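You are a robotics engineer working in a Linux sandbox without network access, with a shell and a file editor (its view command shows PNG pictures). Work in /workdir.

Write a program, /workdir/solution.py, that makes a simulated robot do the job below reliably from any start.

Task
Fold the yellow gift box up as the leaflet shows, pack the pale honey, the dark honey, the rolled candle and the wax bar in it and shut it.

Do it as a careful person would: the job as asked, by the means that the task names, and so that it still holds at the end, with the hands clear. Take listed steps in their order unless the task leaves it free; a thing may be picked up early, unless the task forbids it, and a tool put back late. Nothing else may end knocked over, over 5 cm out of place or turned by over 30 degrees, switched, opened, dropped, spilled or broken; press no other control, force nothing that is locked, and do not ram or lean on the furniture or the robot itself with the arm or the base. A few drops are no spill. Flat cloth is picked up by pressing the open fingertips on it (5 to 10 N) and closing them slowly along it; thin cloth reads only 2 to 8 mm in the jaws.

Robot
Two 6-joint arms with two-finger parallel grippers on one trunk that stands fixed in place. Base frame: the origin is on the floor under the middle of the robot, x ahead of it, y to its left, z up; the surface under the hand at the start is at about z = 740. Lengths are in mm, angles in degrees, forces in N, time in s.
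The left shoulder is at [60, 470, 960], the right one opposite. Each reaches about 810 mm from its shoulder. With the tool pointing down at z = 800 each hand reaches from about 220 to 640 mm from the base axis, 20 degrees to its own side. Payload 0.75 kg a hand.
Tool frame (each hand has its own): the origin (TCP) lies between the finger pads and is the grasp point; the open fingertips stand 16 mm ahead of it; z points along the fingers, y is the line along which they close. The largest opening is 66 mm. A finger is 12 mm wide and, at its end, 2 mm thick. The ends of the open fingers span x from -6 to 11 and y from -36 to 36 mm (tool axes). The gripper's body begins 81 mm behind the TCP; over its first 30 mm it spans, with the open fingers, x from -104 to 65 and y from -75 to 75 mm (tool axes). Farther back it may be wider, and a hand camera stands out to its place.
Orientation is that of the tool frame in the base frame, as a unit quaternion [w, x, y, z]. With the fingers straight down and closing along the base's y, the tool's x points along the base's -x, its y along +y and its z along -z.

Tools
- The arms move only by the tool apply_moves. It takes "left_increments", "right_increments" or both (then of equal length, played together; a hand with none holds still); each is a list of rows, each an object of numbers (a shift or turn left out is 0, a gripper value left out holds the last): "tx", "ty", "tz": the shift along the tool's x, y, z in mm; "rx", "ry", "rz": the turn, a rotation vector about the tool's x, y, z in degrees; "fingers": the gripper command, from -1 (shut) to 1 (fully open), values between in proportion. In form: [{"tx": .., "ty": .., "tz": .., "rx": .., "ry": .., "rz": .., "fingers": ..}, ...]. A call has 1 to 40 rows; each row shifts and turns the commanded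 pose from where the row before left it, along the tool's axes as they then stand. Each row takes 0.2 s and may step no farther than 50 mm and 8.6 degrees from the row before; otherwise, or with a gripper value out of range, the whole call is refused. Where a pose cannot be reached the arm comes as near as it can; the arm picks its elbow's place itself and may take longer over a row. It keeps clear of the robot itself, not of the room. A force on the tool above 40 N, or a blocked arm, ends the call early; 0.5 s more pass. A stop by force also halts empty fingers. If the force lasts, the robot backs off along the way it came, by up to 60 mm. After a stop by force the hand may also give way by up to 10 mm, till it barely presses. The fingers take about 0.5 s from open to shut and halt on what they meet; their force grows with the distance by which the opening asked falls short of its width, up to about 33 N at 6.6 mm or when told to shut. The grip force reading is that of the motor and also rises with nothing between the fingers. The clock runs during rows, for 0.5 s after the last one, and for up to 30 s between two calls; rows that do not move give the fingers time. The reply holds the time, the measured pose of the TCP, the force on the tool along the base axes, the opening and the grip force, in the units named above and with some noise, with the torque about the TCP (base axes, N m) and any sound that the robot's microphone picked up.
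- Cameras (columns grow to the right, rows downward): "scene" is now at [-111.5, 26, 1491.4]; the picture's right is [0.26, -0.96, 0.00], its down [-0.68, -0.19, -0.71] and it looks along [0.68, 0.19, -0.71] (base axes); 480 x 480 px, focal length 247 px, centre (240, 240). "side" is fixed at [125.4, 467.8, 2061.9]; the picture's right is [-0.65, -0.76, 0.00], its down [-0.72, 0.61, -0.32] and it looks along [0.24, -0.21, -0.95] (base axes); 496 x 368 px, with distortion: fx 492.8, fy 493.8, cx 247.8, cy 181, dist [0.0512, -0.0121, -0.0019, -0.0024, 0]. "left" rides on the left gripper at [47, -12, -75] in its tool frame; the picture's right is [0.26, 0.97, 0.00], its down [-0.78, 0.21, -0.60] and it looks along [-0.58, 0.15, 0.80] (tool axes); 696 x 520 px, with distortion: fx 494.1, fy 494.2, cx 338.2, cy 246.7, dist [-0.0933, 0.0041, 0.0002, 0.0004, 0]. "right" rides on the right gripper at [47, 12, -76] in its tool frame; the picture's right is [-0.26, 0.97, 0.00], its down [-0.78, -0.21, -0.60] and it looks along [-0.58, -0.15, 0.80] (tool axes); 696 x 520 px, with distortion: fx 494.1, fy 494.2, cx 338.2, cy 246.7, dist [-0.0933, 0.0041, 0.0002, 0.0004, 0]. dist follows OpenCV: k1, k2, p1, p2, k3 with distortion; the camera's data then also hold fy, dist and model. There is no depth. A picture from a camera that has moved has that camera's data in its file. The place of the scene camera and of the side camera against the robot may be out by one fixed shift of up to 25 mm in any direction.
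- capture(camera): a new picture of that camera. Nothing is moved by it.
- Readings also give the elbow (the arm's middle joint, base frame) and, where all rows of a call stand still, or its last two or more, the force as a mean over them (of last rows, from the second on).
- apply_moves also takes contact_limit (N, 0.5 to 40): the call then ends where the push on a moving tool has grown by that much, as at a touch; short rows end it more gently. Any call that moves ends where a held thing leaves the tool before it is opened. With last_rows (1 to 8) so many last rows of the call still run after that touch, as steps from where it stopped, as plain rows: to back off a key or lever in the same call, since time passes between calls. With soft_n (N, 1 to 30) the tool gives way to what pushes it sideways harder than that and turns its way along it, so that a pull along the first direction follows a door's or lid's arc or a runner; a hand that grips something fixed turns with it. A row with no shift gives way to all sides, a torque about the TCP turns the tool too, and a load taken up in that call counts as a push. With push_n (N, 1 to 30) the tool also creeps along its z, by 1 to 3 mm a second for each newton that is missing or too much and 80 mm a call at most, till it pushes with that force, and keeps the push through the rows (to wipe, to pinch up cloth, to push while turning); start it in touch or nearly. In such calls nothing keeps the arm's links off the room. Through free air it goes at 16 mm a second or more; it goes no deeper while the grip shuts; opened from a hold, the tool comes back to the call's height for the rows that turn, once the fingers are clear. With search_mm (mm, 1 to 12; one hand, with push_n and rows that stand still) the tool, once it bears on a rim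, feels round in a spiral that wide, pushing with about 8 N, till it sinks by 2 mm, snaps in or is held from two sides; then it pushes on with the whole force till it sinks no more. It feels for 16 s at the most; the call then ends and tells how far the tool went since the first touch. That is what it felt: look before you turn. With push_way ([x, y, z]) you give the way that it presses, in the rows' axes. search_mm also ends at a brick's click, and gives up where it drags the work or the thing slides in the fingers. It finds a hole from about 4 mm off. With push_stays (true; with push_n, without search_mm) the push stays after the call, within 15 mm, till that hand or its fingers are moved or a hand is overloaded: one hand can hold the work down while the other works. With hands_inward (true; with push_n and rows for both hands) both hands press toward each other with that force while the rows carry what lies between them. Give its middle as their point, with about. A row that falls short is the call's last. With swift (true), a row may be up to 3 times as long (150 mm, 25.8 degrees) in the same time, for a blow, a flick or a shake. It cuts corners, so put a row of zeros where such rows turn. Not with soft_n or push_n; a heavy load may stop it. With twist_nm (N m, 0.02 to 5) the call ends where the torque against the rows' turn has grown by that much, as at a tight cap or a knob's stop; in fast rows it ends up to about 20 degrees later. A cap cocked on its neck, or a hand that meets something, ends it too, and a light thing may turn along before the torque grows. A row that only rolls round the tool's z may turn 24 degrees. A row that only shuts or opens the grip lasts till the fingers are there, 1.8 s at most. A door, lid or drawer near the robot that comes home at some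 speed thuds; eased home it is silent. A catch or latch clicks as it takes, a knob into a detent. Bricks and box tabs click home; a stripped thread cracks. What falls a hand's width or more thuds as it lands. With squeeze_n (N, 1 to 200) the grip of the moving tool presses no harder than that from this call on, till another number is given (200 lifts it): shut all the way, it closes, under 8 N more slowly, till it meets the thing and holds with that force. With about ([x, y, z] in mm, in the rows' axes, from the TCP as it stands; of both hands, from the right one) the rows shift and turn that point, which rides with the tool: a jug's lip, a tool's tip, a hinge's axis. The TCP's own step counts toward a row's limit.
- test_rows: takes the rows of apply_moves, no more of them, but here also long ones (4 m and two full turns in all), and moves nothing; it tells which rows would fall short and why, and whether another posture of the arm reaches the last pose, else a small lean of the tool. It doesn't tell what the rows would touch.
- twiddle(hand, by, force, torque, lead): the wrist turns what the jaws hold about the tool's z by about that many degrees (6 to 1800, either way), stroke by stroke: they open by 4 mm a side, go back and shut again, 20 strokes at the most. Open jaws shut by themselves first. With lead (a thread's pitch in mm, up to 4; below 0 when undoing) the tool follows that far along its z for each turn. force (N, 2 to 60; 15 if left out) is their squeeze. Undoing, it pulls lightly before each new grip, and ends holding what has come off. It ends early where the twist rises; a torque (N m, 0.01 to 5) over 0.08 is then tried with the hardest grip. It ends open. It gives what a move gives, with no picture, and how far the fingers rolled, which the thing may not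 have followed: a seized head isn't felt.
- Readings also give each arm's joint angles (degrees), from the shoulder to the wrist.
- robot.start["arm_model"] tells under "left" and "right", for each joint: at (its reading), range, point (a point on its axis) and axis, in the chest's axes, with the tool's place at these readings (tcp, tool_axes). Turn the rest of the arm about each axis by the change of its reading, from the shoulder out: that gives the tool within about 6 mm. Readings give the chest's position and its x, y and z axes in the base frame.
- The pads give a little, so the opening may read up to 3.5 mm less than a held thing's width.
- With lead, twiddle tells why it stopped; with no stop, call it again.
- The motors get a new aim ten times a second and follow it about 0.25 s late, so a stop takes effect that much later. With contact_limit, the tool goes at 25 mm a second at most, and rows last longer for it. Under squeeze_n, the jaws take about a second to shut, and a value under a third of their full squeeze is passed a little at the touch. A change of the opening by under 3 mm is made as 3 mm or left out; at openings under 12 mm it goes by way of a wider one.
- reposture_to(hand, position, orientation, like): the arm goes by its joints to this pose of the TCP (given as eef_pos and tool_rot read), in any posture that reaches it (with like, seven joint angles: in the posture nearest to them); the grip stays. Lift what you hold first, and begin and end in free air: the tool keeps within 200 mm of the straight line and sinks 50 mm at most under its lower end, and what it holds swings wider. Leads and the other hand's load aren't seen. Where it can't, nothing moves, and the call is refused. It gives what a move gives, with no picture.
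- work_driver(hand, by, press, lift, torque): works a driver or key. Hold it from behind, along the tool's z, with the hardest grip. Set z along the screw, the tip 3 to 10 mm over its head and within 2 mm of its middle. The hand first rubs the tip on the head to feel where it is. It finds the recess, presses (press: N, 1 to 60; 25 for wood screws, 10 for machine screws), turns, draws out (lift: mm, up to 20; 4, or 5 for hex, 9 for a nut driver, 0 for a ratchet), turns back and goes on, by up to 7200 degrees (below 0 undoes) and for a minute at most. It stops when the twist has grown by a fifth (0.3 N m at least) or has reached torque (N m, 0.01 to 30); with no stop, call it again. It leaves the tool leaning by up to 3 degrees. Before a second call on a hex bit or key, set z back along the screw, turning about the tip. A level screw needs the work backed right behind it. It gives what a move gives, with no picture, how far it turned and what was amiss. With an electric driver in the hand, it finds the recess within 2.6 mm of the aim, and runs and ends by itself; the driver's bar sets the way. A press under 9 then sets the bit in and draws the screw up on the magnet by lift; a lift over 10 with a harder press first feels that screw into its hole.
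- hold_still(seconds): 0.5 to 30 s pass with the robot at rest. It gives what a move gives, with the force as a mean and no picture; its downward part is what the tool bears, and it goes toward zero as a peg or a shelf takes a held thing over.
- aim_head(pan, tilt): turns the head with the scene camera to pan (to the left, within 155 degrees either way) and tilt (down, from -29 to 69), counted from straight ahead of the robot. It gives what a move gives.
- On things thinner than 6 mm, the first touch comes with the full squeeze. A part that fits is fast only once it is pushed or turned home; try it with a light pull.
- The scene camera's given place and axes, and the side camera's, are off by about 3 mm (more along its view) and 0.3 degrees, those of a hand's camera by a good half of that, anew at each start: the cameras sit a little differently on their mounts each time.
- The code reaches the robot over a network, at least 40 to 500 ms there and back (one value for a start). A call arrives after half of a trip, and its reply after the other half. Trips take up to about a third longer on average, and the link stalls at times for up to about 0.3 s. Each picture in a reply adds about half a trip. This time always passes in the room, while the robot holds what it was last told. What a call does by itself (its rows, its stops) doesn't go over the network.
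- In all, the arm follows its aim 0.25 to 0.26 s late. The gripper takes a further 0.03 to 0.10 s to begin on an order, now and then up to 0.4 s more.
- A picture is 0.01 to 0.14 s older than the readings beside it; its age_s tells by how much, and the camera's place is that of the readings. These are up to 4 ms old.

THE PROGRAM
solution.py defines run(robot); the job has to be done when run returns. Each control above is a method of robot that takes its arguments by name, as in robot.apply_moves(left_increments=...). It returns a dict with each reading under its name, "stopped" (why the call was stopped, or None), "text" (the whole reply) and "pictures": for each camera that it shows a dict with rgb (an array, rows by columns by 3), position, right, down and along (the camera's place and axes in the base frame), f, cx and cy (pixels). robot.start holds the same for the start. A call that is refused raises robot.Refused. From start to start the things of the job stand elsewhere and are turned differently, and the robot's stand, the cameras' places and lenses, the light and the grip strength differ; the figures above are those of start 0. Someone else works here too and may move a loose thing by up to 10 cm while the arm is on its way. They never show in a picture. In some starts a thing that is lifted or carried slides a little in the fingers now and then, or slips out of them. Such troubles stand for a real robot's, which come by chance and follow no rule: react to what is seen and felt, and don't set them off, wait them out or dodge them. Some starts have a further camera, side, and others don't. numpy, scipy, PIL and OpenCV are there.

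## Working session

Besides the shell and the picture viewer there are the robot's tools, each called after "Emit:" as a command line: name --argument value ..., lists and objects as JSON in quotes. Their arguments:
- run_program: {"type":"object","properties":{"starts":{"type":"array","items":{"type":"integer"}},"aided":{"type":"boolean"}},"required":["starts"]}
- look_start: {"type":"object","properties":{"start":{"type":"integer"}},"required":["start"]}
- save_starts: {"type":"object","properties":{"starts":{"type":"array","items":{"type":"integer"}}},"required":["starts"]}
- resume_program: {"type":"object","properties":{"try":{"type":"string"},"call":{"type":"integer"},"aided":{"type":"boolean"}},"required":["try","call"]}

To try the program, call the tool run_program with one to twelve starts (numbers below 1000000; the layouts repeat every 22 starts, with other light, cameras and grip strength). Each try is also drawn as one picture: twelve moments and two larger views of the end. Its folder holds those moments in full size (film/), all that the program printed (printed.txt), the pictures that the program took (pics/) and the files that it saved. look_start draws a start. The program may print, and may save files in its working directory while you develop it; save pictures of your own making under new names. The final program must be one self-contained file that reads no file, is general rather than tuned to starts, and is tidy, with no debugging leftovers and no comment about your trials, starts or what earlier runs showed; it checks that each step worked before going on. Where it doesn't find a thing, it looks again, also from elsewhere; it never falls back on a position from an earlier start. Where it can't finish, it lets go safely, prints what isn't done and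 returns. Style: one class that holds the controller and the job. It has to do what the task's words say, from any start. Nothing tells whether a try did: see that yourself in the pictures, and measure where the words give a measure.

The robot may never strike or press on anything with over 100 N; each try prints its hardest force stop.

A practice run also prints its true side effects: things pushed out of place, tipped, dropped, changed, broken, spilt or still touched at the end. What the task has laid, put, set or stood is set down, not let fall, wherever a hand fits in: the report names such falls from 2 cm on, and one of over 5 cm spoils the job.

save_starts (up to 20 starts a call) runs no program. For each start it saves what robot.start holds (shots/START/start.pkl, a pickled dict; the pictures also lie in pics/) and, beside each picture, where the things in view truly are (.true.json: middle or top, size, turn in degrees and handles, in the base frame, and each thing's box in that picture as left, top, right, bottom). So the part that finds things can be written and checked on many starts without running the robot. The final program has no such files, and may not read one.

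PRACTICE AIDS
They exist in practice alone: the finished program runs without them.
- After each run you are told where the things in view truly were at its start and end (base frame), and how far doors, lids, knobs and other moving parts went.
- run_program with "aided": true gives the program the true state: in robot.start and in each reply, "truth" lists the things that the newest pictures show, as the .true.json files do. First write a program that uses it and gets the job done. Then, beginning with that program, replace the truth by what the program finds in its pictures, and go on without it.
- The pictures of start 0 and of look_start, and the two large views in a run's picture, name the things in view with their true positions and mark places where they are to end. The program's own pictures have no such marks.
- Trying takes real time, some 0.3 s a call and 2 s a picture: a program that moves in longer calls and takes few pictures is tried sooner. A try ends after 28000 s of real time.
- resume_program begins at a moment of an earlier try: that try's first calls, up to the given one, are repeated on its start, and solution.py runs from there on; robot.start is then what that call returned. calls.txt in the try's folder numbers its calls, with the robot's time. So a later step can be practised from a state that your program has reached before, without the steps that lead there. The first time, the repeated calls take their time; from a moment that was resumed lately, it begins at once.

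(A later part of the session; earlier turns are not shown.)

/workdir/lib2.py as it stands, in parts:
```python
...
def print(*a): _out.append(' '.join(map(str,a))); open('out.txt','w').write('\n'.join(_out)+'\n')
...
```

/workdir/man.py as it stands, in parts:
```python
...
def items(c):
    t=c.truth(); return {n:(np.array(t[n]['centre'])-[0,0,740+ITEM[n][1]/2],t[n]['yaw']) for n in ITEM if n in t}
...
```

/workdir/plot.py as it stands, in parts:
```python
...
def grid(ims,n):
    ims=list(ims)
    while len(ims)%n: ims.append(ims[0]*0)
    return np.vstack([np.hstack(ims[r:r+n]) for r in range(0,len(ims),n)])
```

View /workdir/v/a.png

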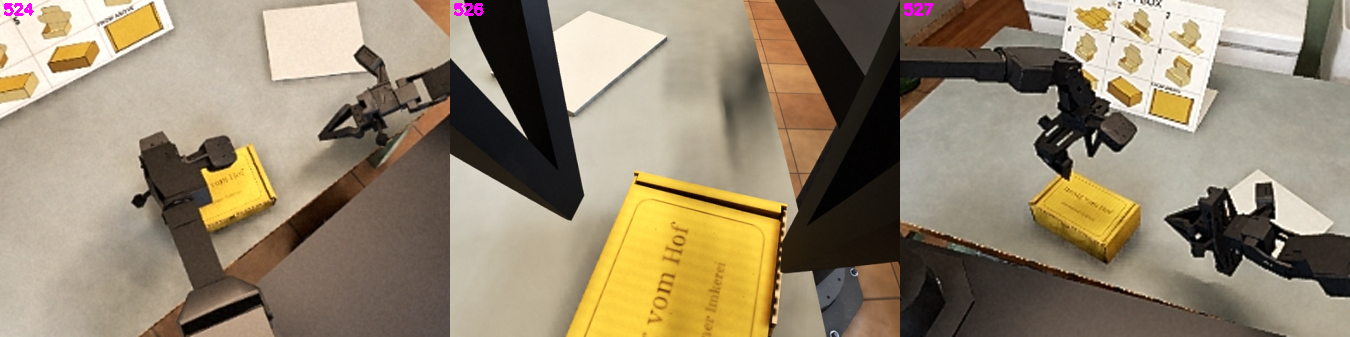

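```bash
cd /workdir && cat seg.py t2.py t4.py plot.py dry.py
```

```text
SEG=[[(-119.3,14),(-119.3,88)],[(-117.3,93),(-115.8,117.2),(-102.3,142.7),(-65,142.7)],[(-58.2,145),(-58.2,155)],[(-53.9,163.2),(-51,224.4),(-43,224.4)],[(-17,224.4),(17,224.4)],[(43,224.4),(51,224.4),(53.9,163.2)],[(58.2,155),(58.2,145)],
 [(65,142.7),(102.3,142.7),(115.8,117.2),(117,100)],[(127.7,100),(134.3,109.6),(143.8,118.9),(157.5,129.3),(169.2,136.4),(204.3,136.4),(222.5,87)],[(232,78.2),(265,78.2),(273.1,76.7),(280.4,72.2),(285.3,65.6),(287.6,55.2),(287.6,0)],slot(17.8,41.7,84.7,89.3),slot(-41.7,-17.8,84.7,89.3)]
from t1 import *
from scipy.optimize import least_squares
from scipy.ndimage import map_coordinates
L=[l for l in L if l['tag']=='cal']+pickle.load(open('runs/003_start0/log.pkl','rb'))['log']
def half():
    segs=[[(-119.3,12),(-119.3,89)],[(-117.5,92),(-117,118),(-104,141),(-64,141)],[(-58,144),(-58,155)],[(-54,164),(-51.5,225),(-42,225)],[(-18,225),(0,225)]]
    return segs
import sys,os
def edges(segs,step=4):
    P=[];N=[]
    for s in segs:
        s=np.array(s,float)
        for a,b in zip(s,s[1:]):
            d=b-a; l=np.linalg.norm(d); n=max(1,int(l/step)); 
            for t in (np.arange(n)+.5)/n: P.append(a+d*t); N.append([-d[1]/l,d[0]/l])
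    P=np.array(P);N=np.array(N)
    P=np.r_[P,P*[1,-1]];N=np.r_[N,N*[1,-1]]
    return np.c_[P,np.full(len(P),2.8)],np.c_[N,np.zeros(len(N))]
def yel(rgb):
    f=rgb.astype(np.float32); return np.maximum(0,np.minimum(f[...,0],f[...,1]*1.15)-f[...,2])
def fingmask(rgb):
    d=(rgb.max(2)<110)&(yel(rgb)<45); d=cv2.morphologyEx(d.astype(np.uint8),cv2.MORPH_OPEN,np.ones((11,11),np.uint8))
    return cv2.dilate(d,np.ones((11,11),np.uint8))>0
def fit(pic,BC,P,N,radii=(30,15,8,4,3,3)):
    Y=cv2.GaussianBlur(yel(pic['rgb']),(0,0),.8); F=fingmask(pic['rgb']); H,W=Y.shape
    for r in radii:
        u=proj(pic,ap(BC,P)); t=proj(pic,ap(BC,P+np.cross([0,0,1],N)))-u; n=np.c_[t[:,1],-t[:,0]]; n/=np.linalg.norm(n,axis=1)[:,None]
        n*=np.sign(((proj(pic,ap(BC,P+N))-u)*n).sum(1))[:,None]
        s=np.arange(-r-1,r+1.01,.5); S=u[:,None]+n[:,None]*s[None,:,None]
        v=map_coordinates(Y,[S[...,1],S[...,0]],order=1,mode='nearest'); g=v[:,:-4]-v[:,4:]; k=g.argmax(1); k=np.clip(k,1,g.shape[1]-2); i=np.arange(len(k))
        a,b,c=g[i,k-1],g[i,k],g[i,k+1]; off=s[k+2]+.5*np.clip((a-c)/(2*(a-2*b+c)-1e-9),-1,1); m=u+n*off[:,None]
        ok=(b>35)&(m[:,0]>4)&(m[:,0]<W-5)&(m[:,1]>4)&(m[:,1]<H-5)&(ap(BC,P)[:,2]>30)
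        ok[ok]=~F[m[ok,1].astype(int),m[ok,0].astype(int)]
        f=lambda x:((proj(pic,ap(BC@T(rv(x[:3]),x[3:]),P[ok]))-m[ok])*n[ok]).sum(1)
        x=least_squares(lambda x:np.r_[f(x),x*.03],np.zeros(6),loss='cauchy',f_scale=max(.5,r/6)).x; e=f(x); BC=BC@T(rv(x[:3]),x[3:])
    return BC,e,ok
def slot(x0,x1,y0,y1): return [(x0,y0),(x1,y0),(x1,y1),(x0,y1),(x0,y0)]
SEG=[[(-119.3,14),(-119.3,88)],[(-117.5,93),(-117,118),(-104,141),(-65,141)],[(-58,144),(-58,155)],[(-54,165),(-51.5,225),(-43,225)],[(-17,225),(17,225)],[(43,225),(51.5,225),(54,165)],[(58,155),(58,144)],
 [(65,141),(104,141),(117,118),(117.5,100)],[(170,136),(205,136),(222,87)],[(232,79),(268,79)],[(289,58),(289,0)],slot(18,42,85,89.5),slot(-42,-18,85,89.5)]
if __name__=='__main__':
    if os.path.exists('seg.py'): exec(open('seg.py').read())
    P,N=edges(SEG); st=[]; out=[]
    for l in L:
        p=l['pic']; BC,e,ok=fit(p,inv(campose(p))@BOX,P,N); out.append((BC,ok.sum(),np.median(abs(e))))
        if BC[2,2]<-.8:
            q=dict(p); im=p['rgb'].copy(); im[fingmask(im)]=0; q['rgb']=im
            r=rect(q,inv(BC),-130,300,-240,240,3); st+=[r[:720],r[720:][::-1]]
    print([(o[1],round(float(o[2]),2)) for o in out]); pickle.dump(out,open('poses.pkl','wb'))
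    st=np.array(st); m=(st.max(3)>20)
    m=np.array([cv2.erode(k.astype(np.uint8),np.ones((1,1),np.uint8)) for k in m])
    im=(np.einsum('nhwc,nhw->hwc',st,m,dtype=np.float32)/(m.sum(0)[...,None]+1e-6)).astype(np.uint8); cv2.imwrite('v/mosaic.png',im)
    for x in range(-120,300,20):
        cv2.line(im,((x+130)*3,0),((x+130)*3,8),(255,0,0),1); cv2.putText(im,str(x),((x+130)*3-12,22),0,.4,(255,0,0))
    for y in range(0,240,20):
        cv2.line(im,(0,(240-y)*3),(8,(240-y)*3),(255,0,0),1); cv2.putText(im,str(y),(10,(240-y)*3+4),0,.4,(255,0,0))
    for p in P[P[:,1]>0]: cv2.circle(im,(int((p[0]+130)*3*8),int((240-p[1])*3*8)),8,(0,0,255),-1,16,3)
    cv2.imwrite('v/a.png',im)
from t2 import *
np.set_printoptions(precision=2)
out=pickle.load(open('poses.pkl','rb'))
def torq(kin,q):
    M,P,A=kin.chain(q); g=np.array([0,0,-9.81e-3])
    ms=[(1,.8,(P[1]+P[2])/2+.2*(P[2]-P[1])),(2,.32,P[2]+(P[3]-P[2])*.55),(3,.41,P[3]+(P[4]-P[3])*.5),(4,.12,P[4]+(P[5]-P[4])*.5),(5,.7,ap(M,[-12,0,-110]))]
    return np.array([sum(A[j]@np.cross(c-P[j],m*g) for k,m,c in ms if k>=j) for j in range(6)])
for h in('left','right'):
    kin=Kin(D['start'],h); X0=D['cam'][h]
    S=[(joints(l['read'],h),tool(l['read'],h),inv(o[0]),l['cmd'][h]) for l,o in zip(L,out) if l['cam']==h and o[1]>100]
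    tq=[torq(kin,s[0]) for s in S]; qc=[kin.ik(s[3],s[0])[0] for s in S]
    def res(x,mode):
        r=[]
        for (q,M,C,_),t,c in zip(S,tq,qc):
            dq=x[:6]+(x[15:21]*t if mode>0 else 0)+(x[21:27]*np.tanh(t/.03) if mode>1 else 0)+(x[27:33]*np.sign(c-q) if mode>2 else 0)
            Mt=kin.fk(q+dq)@inv(kin.fk(q))@M
            Ct=BOX@T(Rz(x[12]),[x[13],x[14],0])@C@inv(X0@T(rv(x[6:9]),x[9:12]))
            r.append(np.r_[Mt[:3,3]-Ct[:3,3],4*lg(Mt[:3,:3]@Ct[:3,:3].T)])
        return np.array(r)
    pri=np.r_[[3]*6,[.2]*3,[2]*3,.2,.5,.5,[3]*6,[1]*6,[1]*6]
    print(h,'raw',res(np.zeros(33),0).mean(0)/[1,1,1,4,4,4],res(np.zeros(33),0).std(0)/[1,1,1,4,4,4])
    for mode in range(4):
        x=least_squares(lambda x:np.r_[res(x,mode).ravel(),.7*x/pri],np.zeros(33),loss='soft_l1').x; r=res(x,mode)
        print(mode,'rms',r.std(0)/[1,1,1,4,4,4]); print('  off',x[:6],'cam',x[6:12],'box',x[12:15],'\n  comp',x[15:21],'bl',x[21:27],'dir',x[27:])
import numpy as np,cv2
def plot(series,W=400,H=250,title='',dots=False):
    im=np.full((H,W,3),255,np.uint8); cols=[(200,0,0),(0,0,220),(0,150,0),(150,0,150),(0,150,150),(0,0,0)]
    X=np.concatenate([s[0] for s in series]);Y=np.concatenate([s[1] for s in series]); x0,x1,y0,y1=np.nanmin(X),np.nanmax(X),np.nanmin(Y),np.nanmax(Y)
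    f=lambda x,y:np.c_[40+(np.asarray(x)-x0)/(x1-x0+1e-9)*(W-50),H-20-(np.asarray(y)-y0)/(y1-y0+1e-9)*(H-40)].astype(np.int32)
    if y0<0<y1: cv2.polylines(im,[f([x0,x1],[0,0])],False,(190,190,190))
    for (x,y),c in zip(series,cols):
        if dots:
            for p in f(x,y): cv2.circle(im,tuple(map(int,p)),2,c,-1)
        else: cv2.polylines(im,[f(x,y)],False,c,1,16)
    for t,p in((f'{y1:.2f}',(0,25)),(f'{y0:.2f}',(0,H-20)),(f'{x0:.1f}',(40,H-4)),(f'{x1:.1f}',(W-45,H-4)),(title,(80,12))): cv2.putText(im,t,p,0,.4,(0,0,0))
    return im
def grid(ims,n):
    ims=list(ims)
    while len(ims)%n: ims.append(ims[0]*0)
    return np.vstack([np.hstack(ims[r:r+n]) for r in range(0,len(ims),n)])
import sys,pickle,os,runpy,json,glob
from lib3 import *
class Refused(Exception): pass
class Mock:
    Refused=Refused; mock=1; seen=0
    def __init__(s,n):
        s.start=pickle.load(open(f'/workdir/shots/{n}/start.pkl','rb')); s.st=dict(s.start); s.k={h:Kin(s.start,h) for h in('left','right')}
        s.c={h:tool(s.start,h) for h in s.k}; s.n=0
        s.st['truth']=s.start['truth']=json.load(open(f'/workdir/shots/{n}/pics/000_side.true.json'))['things']; s.st['text']=''
    def apply_moves(s,**k):
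        s.n+=1
        for h in s.k:
            for i,r in enumerate(k.get(h+'_increments',[])):
                t=[r.get(a,0) for a in('tx','ty','tz')]; w=[r.get(a,0) for a in('rx','ry','rz')]
                if np.linalg.norm(t)>50 or np.linalg.norm(w)>8.6: print('STEP',s.n,h,i,t,w)
                s.c[h]=s.c[h]@T(rv(w),t); q,e=s.k[h].ik(s.c[h],joints(s.st,h)); s.st[h+'_joint angles']=list(np.insert(q,2,0))
                if e>0 and s.n!=s.seen: s.seen=s.n; print('REACH',s.n,h,i,q,round(e))
                if 'fingers' in r: s.st[h+'_gripper_width']=33*(1+r['fingers'])
            M=s.c[h]; s.st[h+'_eef_pos']=list(M[:3,3]); s.st[h+'_tool_rot']=list(np.roll(Rot.from_matrix(M[:3,:3]).as_quat(),1))
        return dict(s.st)
    def reposture_to(s,hand,position,orientation,like):
        M=s.c[hand]=T(qR(orientation),position); s.st[hand+'_joint angles']=like; s.st[hand+'_eef_pos']=position; s.st[hand+'_tool_rot']=orientation; return dict(s.st)
    def __getattr__(s,a):
        def f(**k): s.n+=1; return dict(s.st)
        return f
os.makedirs('/tmp/dry',exist_ok=True); m=Mock(sys.argv[1] if len(sys.argv)>1 else 0); os.chdir('/tmp/dry')
g=runpy.run_path('/workdir/solution.py'); g['run'](m); print('dry ok',m.n)
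```

```bash
cd /workdir && python3 - <<'E'
import pickle,json,glob,numpy as np,cv2
from plot import grid
ims=[]
for i in range(20):
    s=pickle.load(open(f'shots/{i}/start.pkl','rb')); t=json.load(open(glob.glob(f'shots/{i}/pics/*scene.true.json')[0]))
    if i==0: print(type(t), t if isinstance(t,dict) and len(str(t))<300 else str(t)[:600]); print(s.keys()); print({k:v for k,v in s['pictures']['left'].items() if k!='rgb'})
    ims.append(cv2.resize(s['pictures']['scene']['rgb'][60:380,40:440,::-1],(320,256),interpolation=cv2.INTER_AREA))
cv2.imwrite('v/a.png',grid(ims,5))
E
```

```text
<class 'dict'> {'time_s': 0.0, 'things': [{'name': 'yellow gift box', 'centre': [401.0, 294.0, 741.0], 'size': [186.0, 113.0, 3.0], 'yaw': -104.0, 'tilt': 0, 'foot_top_z': [740.0, 743.0], 'box': [181, 249, 239, 290]}, {'name': 'pale honey', 'centre': [479.0, -148.0, 767.0], 'size': [40.0, 40.0, 39.0], 'yaw': 146.0, 'tilt': 0, 'foot_top_z': [748.0, 787.0], 'box': [327, 265, 341, 280]}, {'name': 'yellow gift box inside', 'top': [405.0, 293.0, 743.0], 'size': [142.0, 86.0], 'yaw': -104.0}, {'name': 'dark honey', 'centre': [413.0, -103.0, 767.0], 'size': [40.0, 40.0, 39.0], 'yaw': 146.0, 'tilt': 0, 'foot_top_z':
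dict_keys(['stopped', 'text', 'clock', 'left_eef_pos', 'left_tool_rot', 'left_force', 'left_moment', 'left_gripper_width', 'left_grasp_force', 'left_joint angles', 'left_elbow', 'right_eef_pos', 'right_tool_rot', 'right_force', 'right_moment', 'right_gripper_width', 'right_grasp_force', 'right_joint angles', 'right_elbow', 'chest position', 'chest axes', 'head pan, tilt', 'pictures', 'arm_model'])
{'position': array([ 305.5,  213.4, 1122.4]), 'right': array([-0.2566,  0.9665,  0.0103]), 'down': array([0.7805, 0.2009, 0.592 ]), 'along': array([ 0.5701,  0.1599, -0.8059]), 'f': 494.1, 'cx': 338.2, 'cy': 246.7, 'fy': 494.2, 'dist': array([-0.0933,  0.0041,  0.0002,  0.0004,  0.    ]), 'model': 'radial', 'age_s': 0.053}
```

View /workdir/v/a.png

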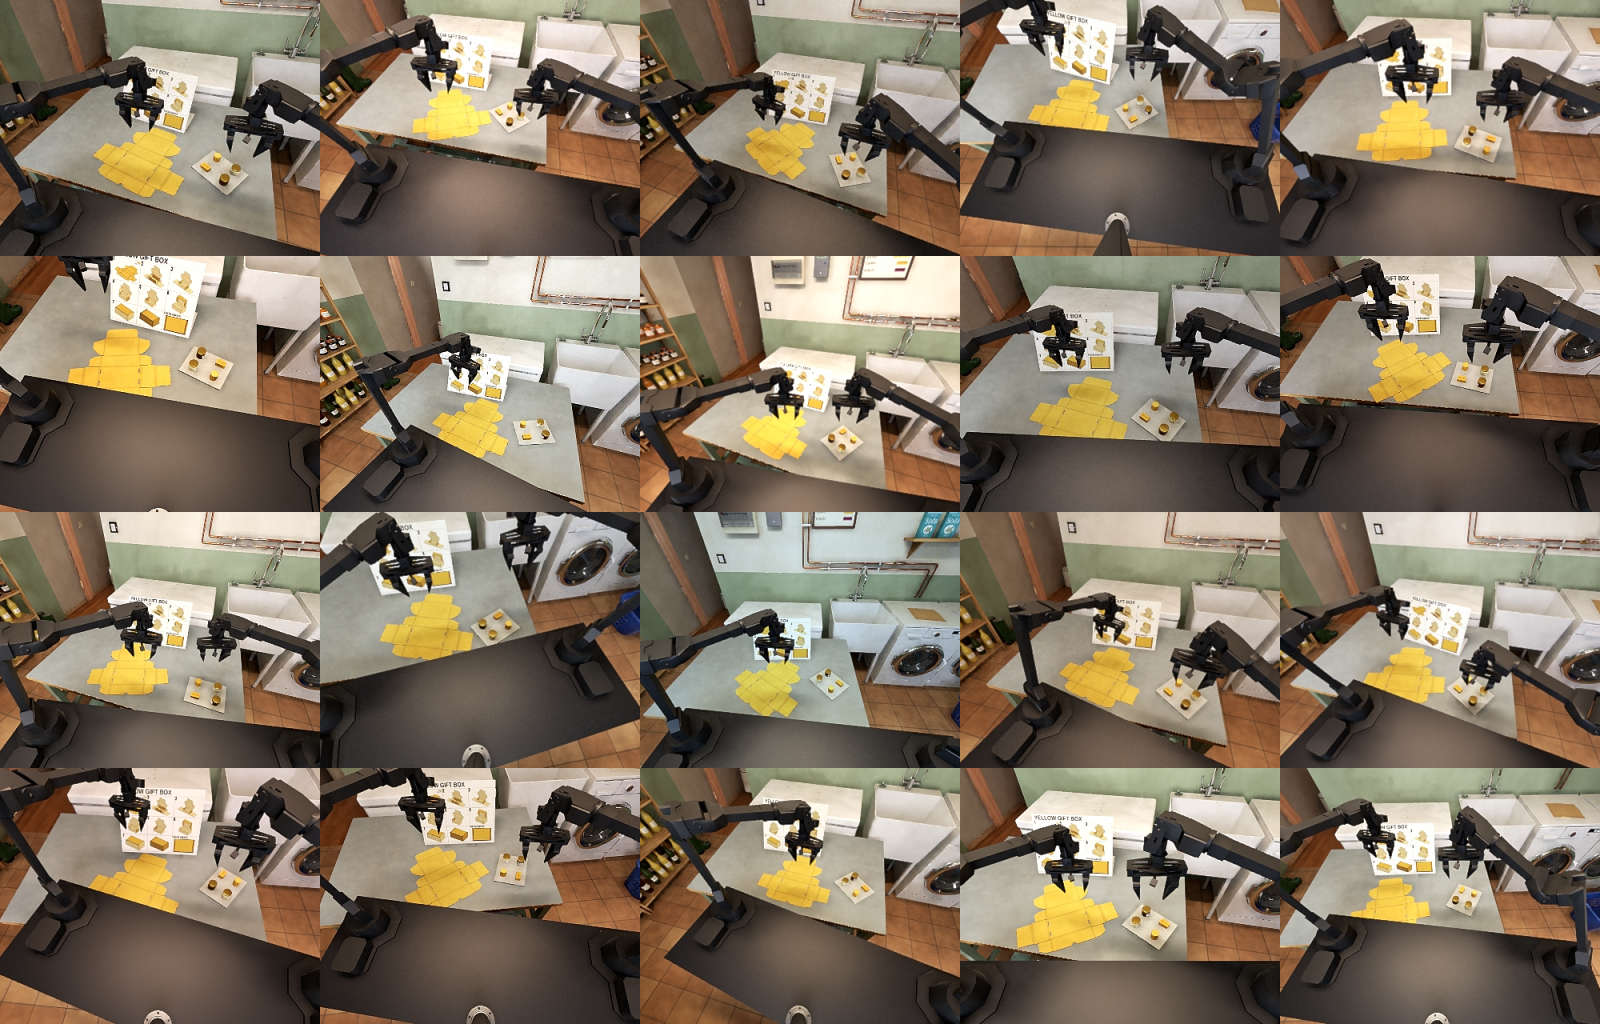

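```bash
cd /workdir && cat lay.py; python3 - <<'E'
import pickle,json,glob,numpy as np,cv2
for i in range(20):
    s=pickle.load(open(f'shots/{i}/start.pkl','rb')); t={}
    for f in glob.glob(f'shots/{i}/pics/*.true.json'): t.update({x['name']:x for x in json.load(open(f))['things']})
    b=t['yellow gift box']; bo=t.get('honey gift fittings board',{'centre':0,'yaw':0})
    print(i,np.array(b['centre']),b['yaw']+90,b['size'],np.array(bo['centre']),bo['yaw'],np.round(s['left_eef_pos']),np.round(s['right_eef_pos']),s['head pan, tilt'],round(s['pictures']['scene']['f']),round(s['pictures']['left']['f']),[t[k]['size'] for k in('pale honey','wax bar') if k in t]==[[40,40,39],[44,26,20]])
print([k for k in t if 'box' not in k])
E
```

```text
from lib1 import *
from plot import grid
import json,glob
def things(n):
    T={}
    for f in glob.glob(f'shots/{n}/pics/*.true.json'):
        for t in json.load(open(f))['things']: T[t['name']]=t
    return T
if __name__=='__main__':
    ims=[]; s_=.24
    for n in range(20):
        s=pickle.load(open(f'shots/{n}/start.pkl','rb')); t=things(n); b=t.get('yellow gift box inside'); o=t.get('honey gift fittings board')
        if b:
            c=np.array(b['top'][:2])-[60,470]; az=np.degrees(np.arctan2(c[1],c[0]))
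            print(n,b['top'][:2],b['yaw']+90,'r',round(np.hypot(*c)),'az',round(az),'rel',round(b['yaw']+90-az),'board',o and o['centre'][:2],o and o['yaw'])
        p=s['pictures']['side']; Y,X=np.meshgrid(np.arange(900,-400,-1/s_),np.arange(1000,0,-1/s_))
        uv=proj(p,ap(inv(campose(p)),np.stack([X,Y,X*0+740],-1))).astype(np.float32)
        im=cv2.remap(p['rgb'][...,::-1].copy(),uv[...,0],uv[...,1],cv2.INTER_CUBIC)
        for y in(470,-470):
            cc=(int((900-y)*s_),int(940*s_)); cv2.circle(im,cc,4,(0,0,255),-1); cv2.circle(im,cc,int(700*s_),(0,0,255),1)
        cv2.line(im,(0,int(815*s_)),(400,int(815*s_)),(255,0,0),1); cv2.putText(im,str(n),(3,18),0,.6,(255,0,255),2); ims.append(im)
    cv2.imwrite('v/a.png',grid(ims,5))
0 [401. 294. 741.] -14.0 [186.0, 113.0, 3.0] [474. -84. 744.] 146.0 [ 352.  227. 1047.] [ 340. -102. 1030.] [15.2, 45.0] 247 494 True
1 [454. 288. 741.] 20.0 [186.0, 113.0, 3.0] [551. -37. 744.] 132.0 [ 334.  251. 1069.] [340. -98. 988.] [10.5, 57.1] 202 494 True
2 [405. 415. 741.] -25.0 [186.0, 113.0, 3.0] 0 0 [393. 393. 981.] [ 290.   -5. 1033.] [22.4, 47.5] 203 494 True
3 [286. 341. 741.] -4.0 [186.0, 113.0, 3.0] [372. -36. 744.] -141.0 [ 407.  344. 1041.] [ 352.  -32. 1004.] [6.9, 66.8] 182 494 True
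4 [367. 288. 741.] 13.0 [186.0, 113.0, 3.0] [405. -93. 744.] -16.0 [ 313.  168. 1077.] [ 337. -109. 1002.] [9.0, 55.7] 216 494 True
5 [292. 275. 741.] 13.0 [186.0, 113.0, 3.0] 0 0 [ 417.  327. 1066.] [ 448. -723.  941.] [10.9, 64.0] 236 494 True
6 [331. 348. 741.] 0.0 [186.0, 113.0, 3.0] 0 0 [ 408.  399. 1044.] [ 394. -607.  934.] [27.2, 42.8] 194 494 True
7 [424. 284. 741.] -22.0 [186.0, 113.0, 3.0] [ 443. -144.  744.] 44.0 [ 321.  152. 1043.] [ 337. -108. 1049.] [9.6, 40.1] 180 494 True
8 [294. 208. 741.] -14.0 [186.0, 113.0, 3.0] [ 324. -162.  744.] 141.0 [419. 220. 986.] [ 368. -197. 1015.] [3.0, 52.6] 226 494 True
9 [430. 183. 741.] 39.0 [186.0, 113.0, 3.0] [ 439. -135.  744.] 167.0 [ 365.  204. 1042.] [ 266. -117. 1066.] [4.3, 60.0] 213 494 True
10 [414. 263. 741.] 7.0 [186.0, 113.0, 3.0] [ 350. -168.  744.] 167.0 [ 325.  142. 1023.] [ 389. -153.  971.] [6.7, 46.1] 196 494 True
11 [353. 105. 741.] -23.0 [186.0, 113.0, 3.0] [ 316. -238.  744.] 21.0 [ 348.   63. 1030.] [ 341. -306. 1060.] [-15.6, 64.0] 208 494 True
12 [378. 288. 741.] -29.0 [186.0, 113.0, 3.0] 0 0 [ 318.  155. 1067.] [ 358. -679. 1042.] [5.9, 41.4] 179 494 True
13 [350. 410. 741.] 0.0 [186.0, 113.0, 3.0] 0 0 [455. 388. 974.] [ 290.   -4. 1041.] [25.7, 43.7] 214 494 True
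14 [303. 407. 741.] 17.0 [186.0, 113.0, 3.0] [374.  50. 744.] 152.0 [ 358.  430. 1026.] [288.  25. 945.] [21.6, 45.3] 200 494 True
15 [251. 295. 741.] -4.0 [186.0, 113.0, 3.0] 0 0 [422. 327. 996.] [ 282.  -70. 1061.] [19.0, 62.3] 215 494 True
16 [364. 250. 741.] 41.0 [186.0, 113.0, 3.0] [508. -70. 744.] -94.0 [ 394.  284. 1038.] [ 332. -122. 1011.] [8.4, 62.6] 208 494 True
17 [380. 300. 741.] 6.0 [186.0, 113.0, 3.0] 0 0 [ 350.  229. 1008.] [ 370. -653.  933.] [23.9, 61.3] 180 494 True
18 [402. 237. 741.] 21.0 [186.0, 113.0, 3.0] 0 0 [385. 161. 979.] [ 278.  -84. 1064.] [-0.3, 51.7] 240 494 True
19 [265. 338. 741.] 17.0 [186.0, 113.0, 3.0] 0 0 [ 411.  337. 1031.] [ 290.  -17. 1066.] [7.0, 58.0] 181 494 True
['pale honey', 'dark honey', 'rolled candle', 'wax bar', 'honey gift leaflet']
```

View /workdir/v/lay.png

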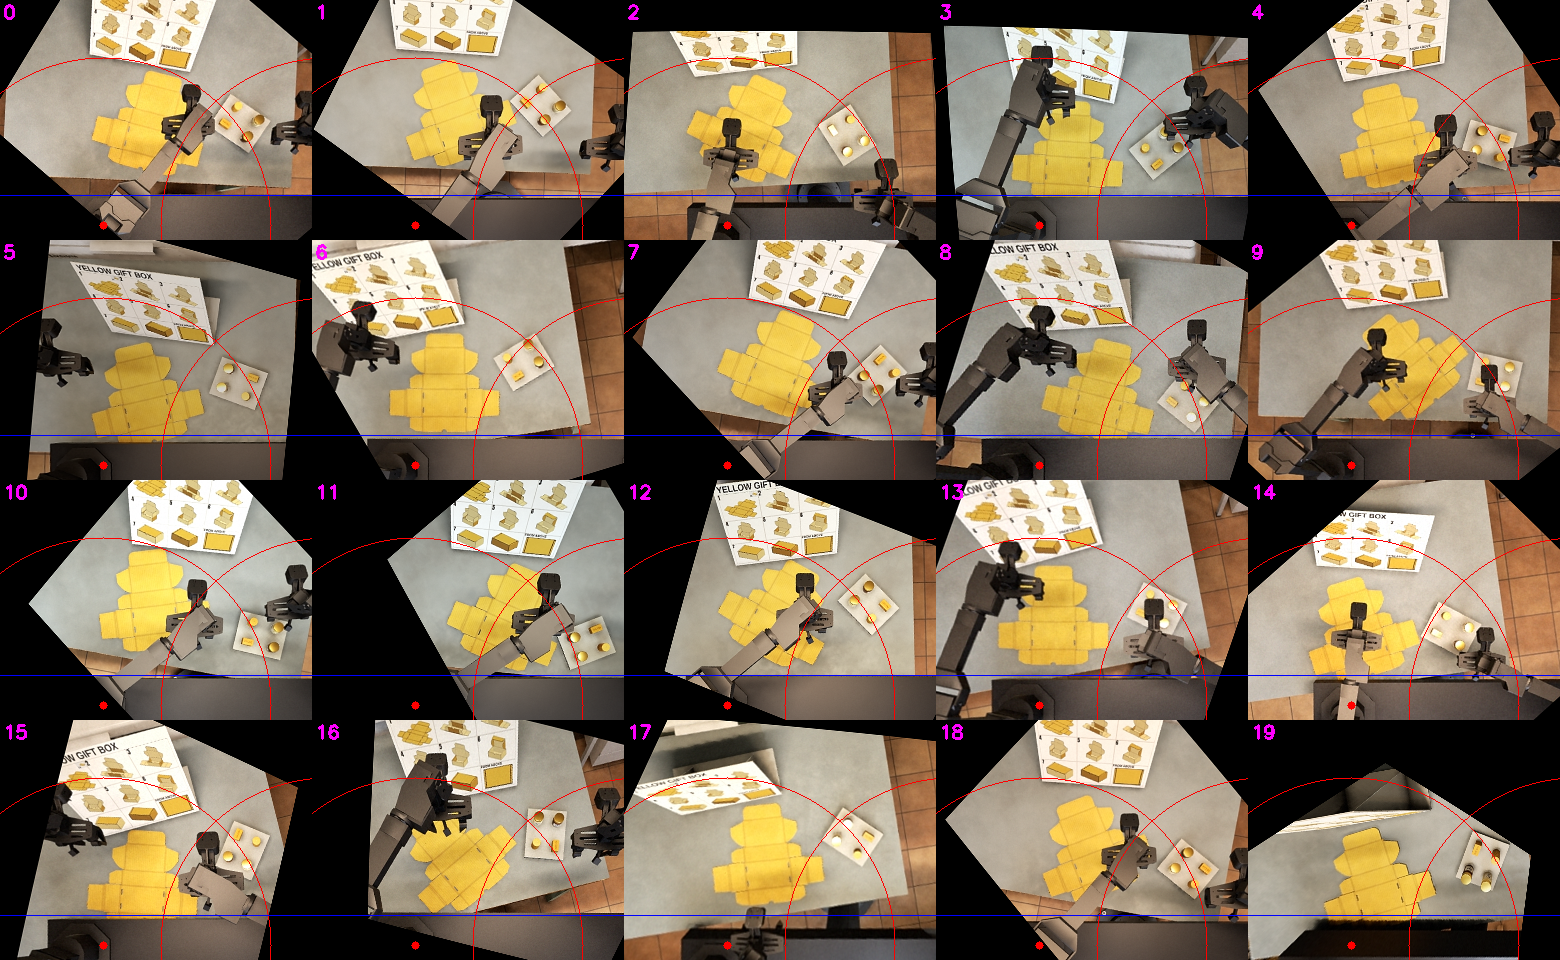

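```bash
cd /workdir && cat t1.py | head -20; python3 t4.py; python3 - <<'E'
import pickle,json,glob,numpy as np,cv2
from plot import grid
ims=[]
for i in range(20):
    s=pickle.load(open(f'shots/{i}/start.pkl','rb'))
    ims.append(cv2.resize(s['pictures']['left']['rgb'][::-1,::-1,::-1],(300,224),interpolation=cv2.INTER_AREA))
    for f in glob.glob(f'shots/{i}/pics/*.true.json'):
        for t in json.load(open(f))['things']:
            if 'leaflet' in t['name']: print(i,t); break
cv2.imwrite('v/a.png',grid(ims,5))
E
```

```text
from lib1 import *
D=pickle.load(open('runs/004_start0/log.pkl','rb')); L=D['log']
BOX=T(Rz(-14.3),[401,294,740])
def rect(pic,CB,x0,x1,y0,y1,s):
    X,Y=np.meshgrid(np.arange(x0,x1,1/s),np.arange(y1,y0,-1/s))
    P=ap(inv(CB),np.stack([X,Y,X*0+2.7],-1)); uv=proj(pic,P).astype(np.float32)
    return cv2.remap(pic['rgb'][...,::-1].copy(),uv[...,0],uv[...,1],cv2.INTER_CUBIC)
if __name__=='__main__':
    ims=[]
    for i in (1,2,6,8):
        p=L[i]['pic']; im=rect(p,inv(BOX)@campose(p),-150,310,-240,240,1.5)
        for x in(-56.5,56.5,119.5,229.2): cv2.line(im,(int((x+150)*1.5),0),(int((x+150)*1.5),720),(255,0,0),1)
        for y in(-93.3,93.3,156.3,-156.3): cv2.line(im,(0,int((240-y)*1.5)),(700,int((240-y)*1.5)),(255,0,0),1)
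        ims.append(im)
    cv2.imwrite('v/a.png',np.vstack([np.hstack(ims[:2]),np.hstack(ims[2:])]))
15 {'name': 'honey gift leaflet', 'centre': [656.0, 288.0, 873.0], 'size': [420.0, 193.0, 265.0], 'yaw': -75.0, 'tilt': 0, 'foot_top_z': [740.0, 1005.0], 'box': [298, -11, 498, 196]}
15 {'name': 'honey gift leaflet', 'centre': [656.0, 288.0, 873.0], 'size': [420.0, 193.0, 265.0], 'yaw': -75.0, 'tilt': 0, 'foot_top_z': [740.0, 1005.0], 'box': [187, 83, 297, 169]}
15 {'name': 'honey gift leaflet', 'centre': [656.0, 288.0, 873.0], 'size': [420.0, 193.0, 265.0], 'yaw': -75.0, 'tilt': 0, 'foot_top_z': [740.0, 1005.0], 'box': [517, 241, 719, 534]}
15 {'name': 'honey gift leaflet', 'centre': [656.0, 288.0, 873.0], 'size': [420.0, 193.0, 265.0], 'yaw': -75.0, 'tilt': 0, 'foot_top_z': [740.0, 1005.0], 'box': [-41, 169, 551, 532]}
19 {'name': 'honey gift leaflet', 'centre': [686.0, 349.0, 873.0], 'size': [420.0, 193.0, 265.0], 'yaw': -80.0, 'tilt': 0, 'foot_top_z': [740.0, 1005.0], 'box': [306, 177, 503, 371]}
19 {'name': 'honey gift leaflet', 'centre': [686.0, 349.0, 873.0], 'size': [420.0, 193.0, 265.0], 'yaw': -80.0, 'tilt': 0, 'foot_top_z': [740.0, 1005.0], 'box': [144, 129, 234, 194]}
19 {'name': 'honey gift leaflet', 'centre': [686.0, 349.0, 873.0], 'size': [420.0, 193.0, 265.0], 'yaw': -80.0, 'tilt': 0, 'foot_top_z': [740.0, 1005.0], 'box': [525, 255, 719, 533]}
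19 {'name': 'honey gift leaflet', 'centre': [686.0, 349.0, 873.0], 'size': [420.0, 193.0, 265.0], 'yaw': -80.0, 'tilt': 0, 'foot_top_z': [740.0, 1005.0], 'box': [-6, 173, 546, 533]}Traceback (most recent call last):
  File "/workdir/t4.py", line 1, in <module>
    from t2 import *
  File "/workdir/t2.py", line 1, in <module>
    from t1 import *
  File "/workdir/t1.py", line 2, in <module>
    D=pickle.load(open('runs/004_start0/log.pkl','rb')); L=D['log']
                  ~~~~^^^^^^^^^^^^^^^^^^^^^^^^^^^^^^^^
FileNotFoundError: [Errno 2] No such file or directory: 'runs/004_start0/log.pkl'
```

View /workdir/v/a.png

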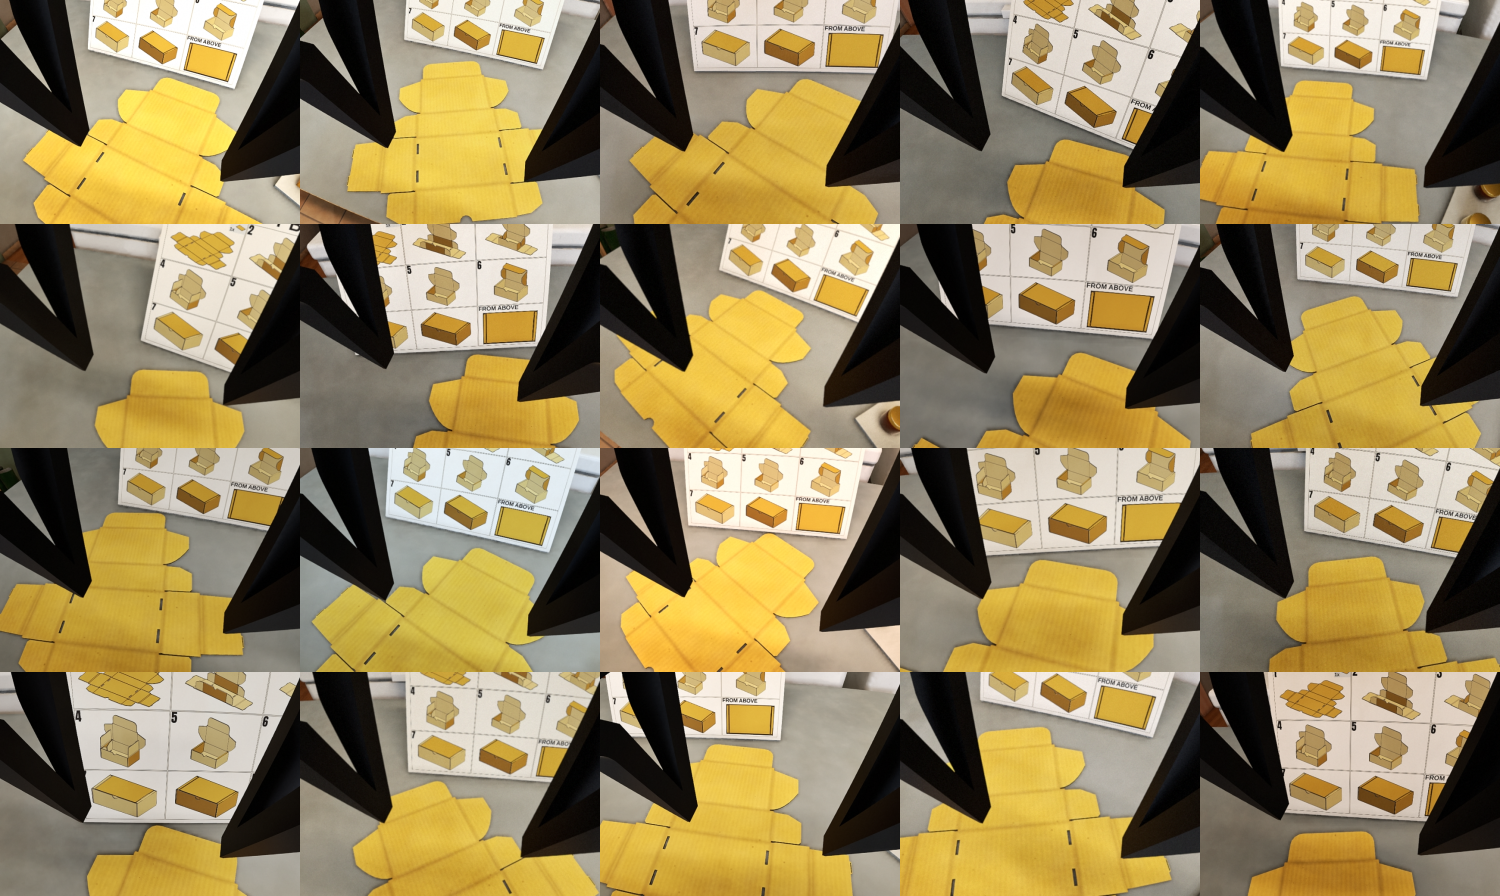

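```bash
cd /workdir && ls runs | tr '\n' ' '; ls runs/004_start0 runs/094_start0; ls runs/*/log.pkl | tr '\n' ' '; du -sh runs; df -h . | tail -1; free -g | head -2
```

```text
002_start0 003_start0 004_start0 005_start0 006_start0 007_start0 008_start0 009_start0 010_start0 011_start0 012_start0 013_start0 014_start0 015_start0 016_start0 017_start0 018_start0 019_start0 020_start0 021_start0 022_start0 023_start0 024_start0 025_start0 026_start0 027_start0 028_start0 029_start0 030_start0 031_start0 032_start0 033_start0 034_start0 035_start0 036_start0 037_start0 038_start0 039_start0 040_start0 041_start0 042_start0 043_start0 044_start0 045_start0 046_start0 047_start0 048_start0 049_start0 050_start0 051_start0 052_start0 053_start0 054_start0 055_start0 056_start0 057_start0 058_start0 059_start0 060_start0 061_start0 062_start0 063_start0 064_start0 065_start0 066_start0 067_start0 068_start0 069_start0 070_start0 071_start0 072_start0 073_start0 074_start0 075_start0 076_start0 077_start0 078_start0 079_start0 080_start0 081_start0 082_start0 083_start0 084_start0 085_start0 086_start0 087_start0 088_start0 089_start0 090_start0 091_start0 092_start0 093_start0 094_start0 095_start0 runs/004_start0:
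calls.txt
film.png
printed.txt
solution.py

runs/094_start0:
calls.txt
film
film.png
log.pkl
out.txt
pics
printed.txt
solution.py
states.pkl
runs/003_start0/log.pkl runs/005_start0/log.pkl runs/006_start0/log.pkl runs/007_start0/log.pkl runs/009_start0/log.pkl runs/010_start0/log.pkl runs/011_start0/log.pkl runs/012_start0/log.pkl runs/014_start0/log.pkl runs/018_start0/log.pkl runs/020_start0/log.pkl runs/023_start0/log.pkl runs/025_start0/log.pkl runs/026_start0/log.pkl runs/030_start0/log.pkl runs/031_start0/log.pkl runs/032_start0/log.pkl runs/033_start0/log.pkl runs/034_start0/log.pkl runs/035_start0/log.pkl runs/036_start0/log.pkl runs/037_start0/log.pkl runs/038_start0/log.pkl runs/039_start0/log.pkl runs/040_start0/log.pkl runs/041_start0/log.pkl runs/042_start0/log.pkl runs/043_start0/log.pkl runs/044_start0/log.pkl runs/045_start0/log.pkl runs/046_start0/log.pkl runs/047_start0/log.pkl runs/048_start0/log.pkl runs/049_start0/log.pkl runs/050_start0/log.pkl runs/051_start0/log.pkl runs/052_start0/log.pkl runs/053_start0/log.pkl runs/054_start0/log.pkl runs/055_start0/log.pkl runs/056_start0/log.pkl runs/057_start0/log.pkl runs/058_start0/log.pkl runs/059_start0/log.pkl runs/060_start0/log.pkl runs/061_start0/log.pkl runs/062_start0/log.pkl runs/063_start0/log.pkl runs/064_start0/log.pkl runs/065_start0/log.pkl runs/067_start0/log.pkl runs/068_start0/log.pkl runs/069_start0/log.pkl runs/070_start0/log.pkl runs/071_start0/log.pkl runs/072_start0/log.pkl runs/073_start0/log.pkl runs/074_start0/log.pkl runs/075_start0/log.pkl runs/076_start0/log.pkl runs/077_start0/log.pkl runs/078_start0/log.pkl runs/079_start0/log.pkl runs/080_start0/log.pkl runs/081_start0/log.pkl runs/082_start0/log.pkl runs/083_start0/log.pkl runs/084_start0/log.pkl runs/085_start0/log.pkl runs/086_start0/log.pkl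 runs/087_start0/log.pkl runs/088_start0/log.pkl runs/089_start0/log.pkl runs/090_start0/log.pkl runs/091_start0/log.pkl runs/092_start0/log.pkl runs/093_start0/log.pkl runs/094_start0/log.pkl runs/095_start0/log.pkl 609M	runs
/dev/vda        252G  2.1G   80G   3% /
               total        used        free      shared  buff/cache   available
Mem:               3           0           3           0           0           3
```

```bash
cd /workdir && python3 - <<'E'
import pickle,glob,numpy as np,cv2
from plot import grid
S=[]
for f in sorted(glob.glob('runs/*/log.pkl')):
    try: L=pickle.load(open(f,'rb'))['log']
    except Exception as e: continue
    k=[l for l in L if l['cam']=='left']
    if k and f>'runs/055': print(f[5:8],[(l['n'],l['tag']) for l in k],end='; '); S+=[(f[5:8],l) for l in k]
pickle.dump(S,open('/tmp/S.pkl','wb'))
ims=[]
for r,l in S:
    im=cv2.resize(l['pic']['rgb'][::-1,::-1,::-1],(174,130),interpolation=cv2.INTER_AREA).copy(); cv2.putText(im,str(len(ims)),(3,14),0,.5,(255,0,255),2); ims.append(im)
cv2.imwrite('v/a.png',grid(ims,8))
E
```

```text
056 [(233, '')]; 058 [(239, ''), (241, '')]; 059 [(71, '')]; 065 [(247, '')]; 074 [(43, '')]; 076 [(228, '')]; 077 [(230, '')]; 078 [(233, ''), (238, '')]; 081 [(276, '')]; 083 [(306, '')]; 084 [(337, ''), (375, ''), (412, '')]; 088 [(451, '')]; 090 [(504, '')]; 091 [(452, '')]; 092 [(451, '')]; 093 [(452, '')]; 094 [(498, '')]; 095 [(526, '')]; 
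```

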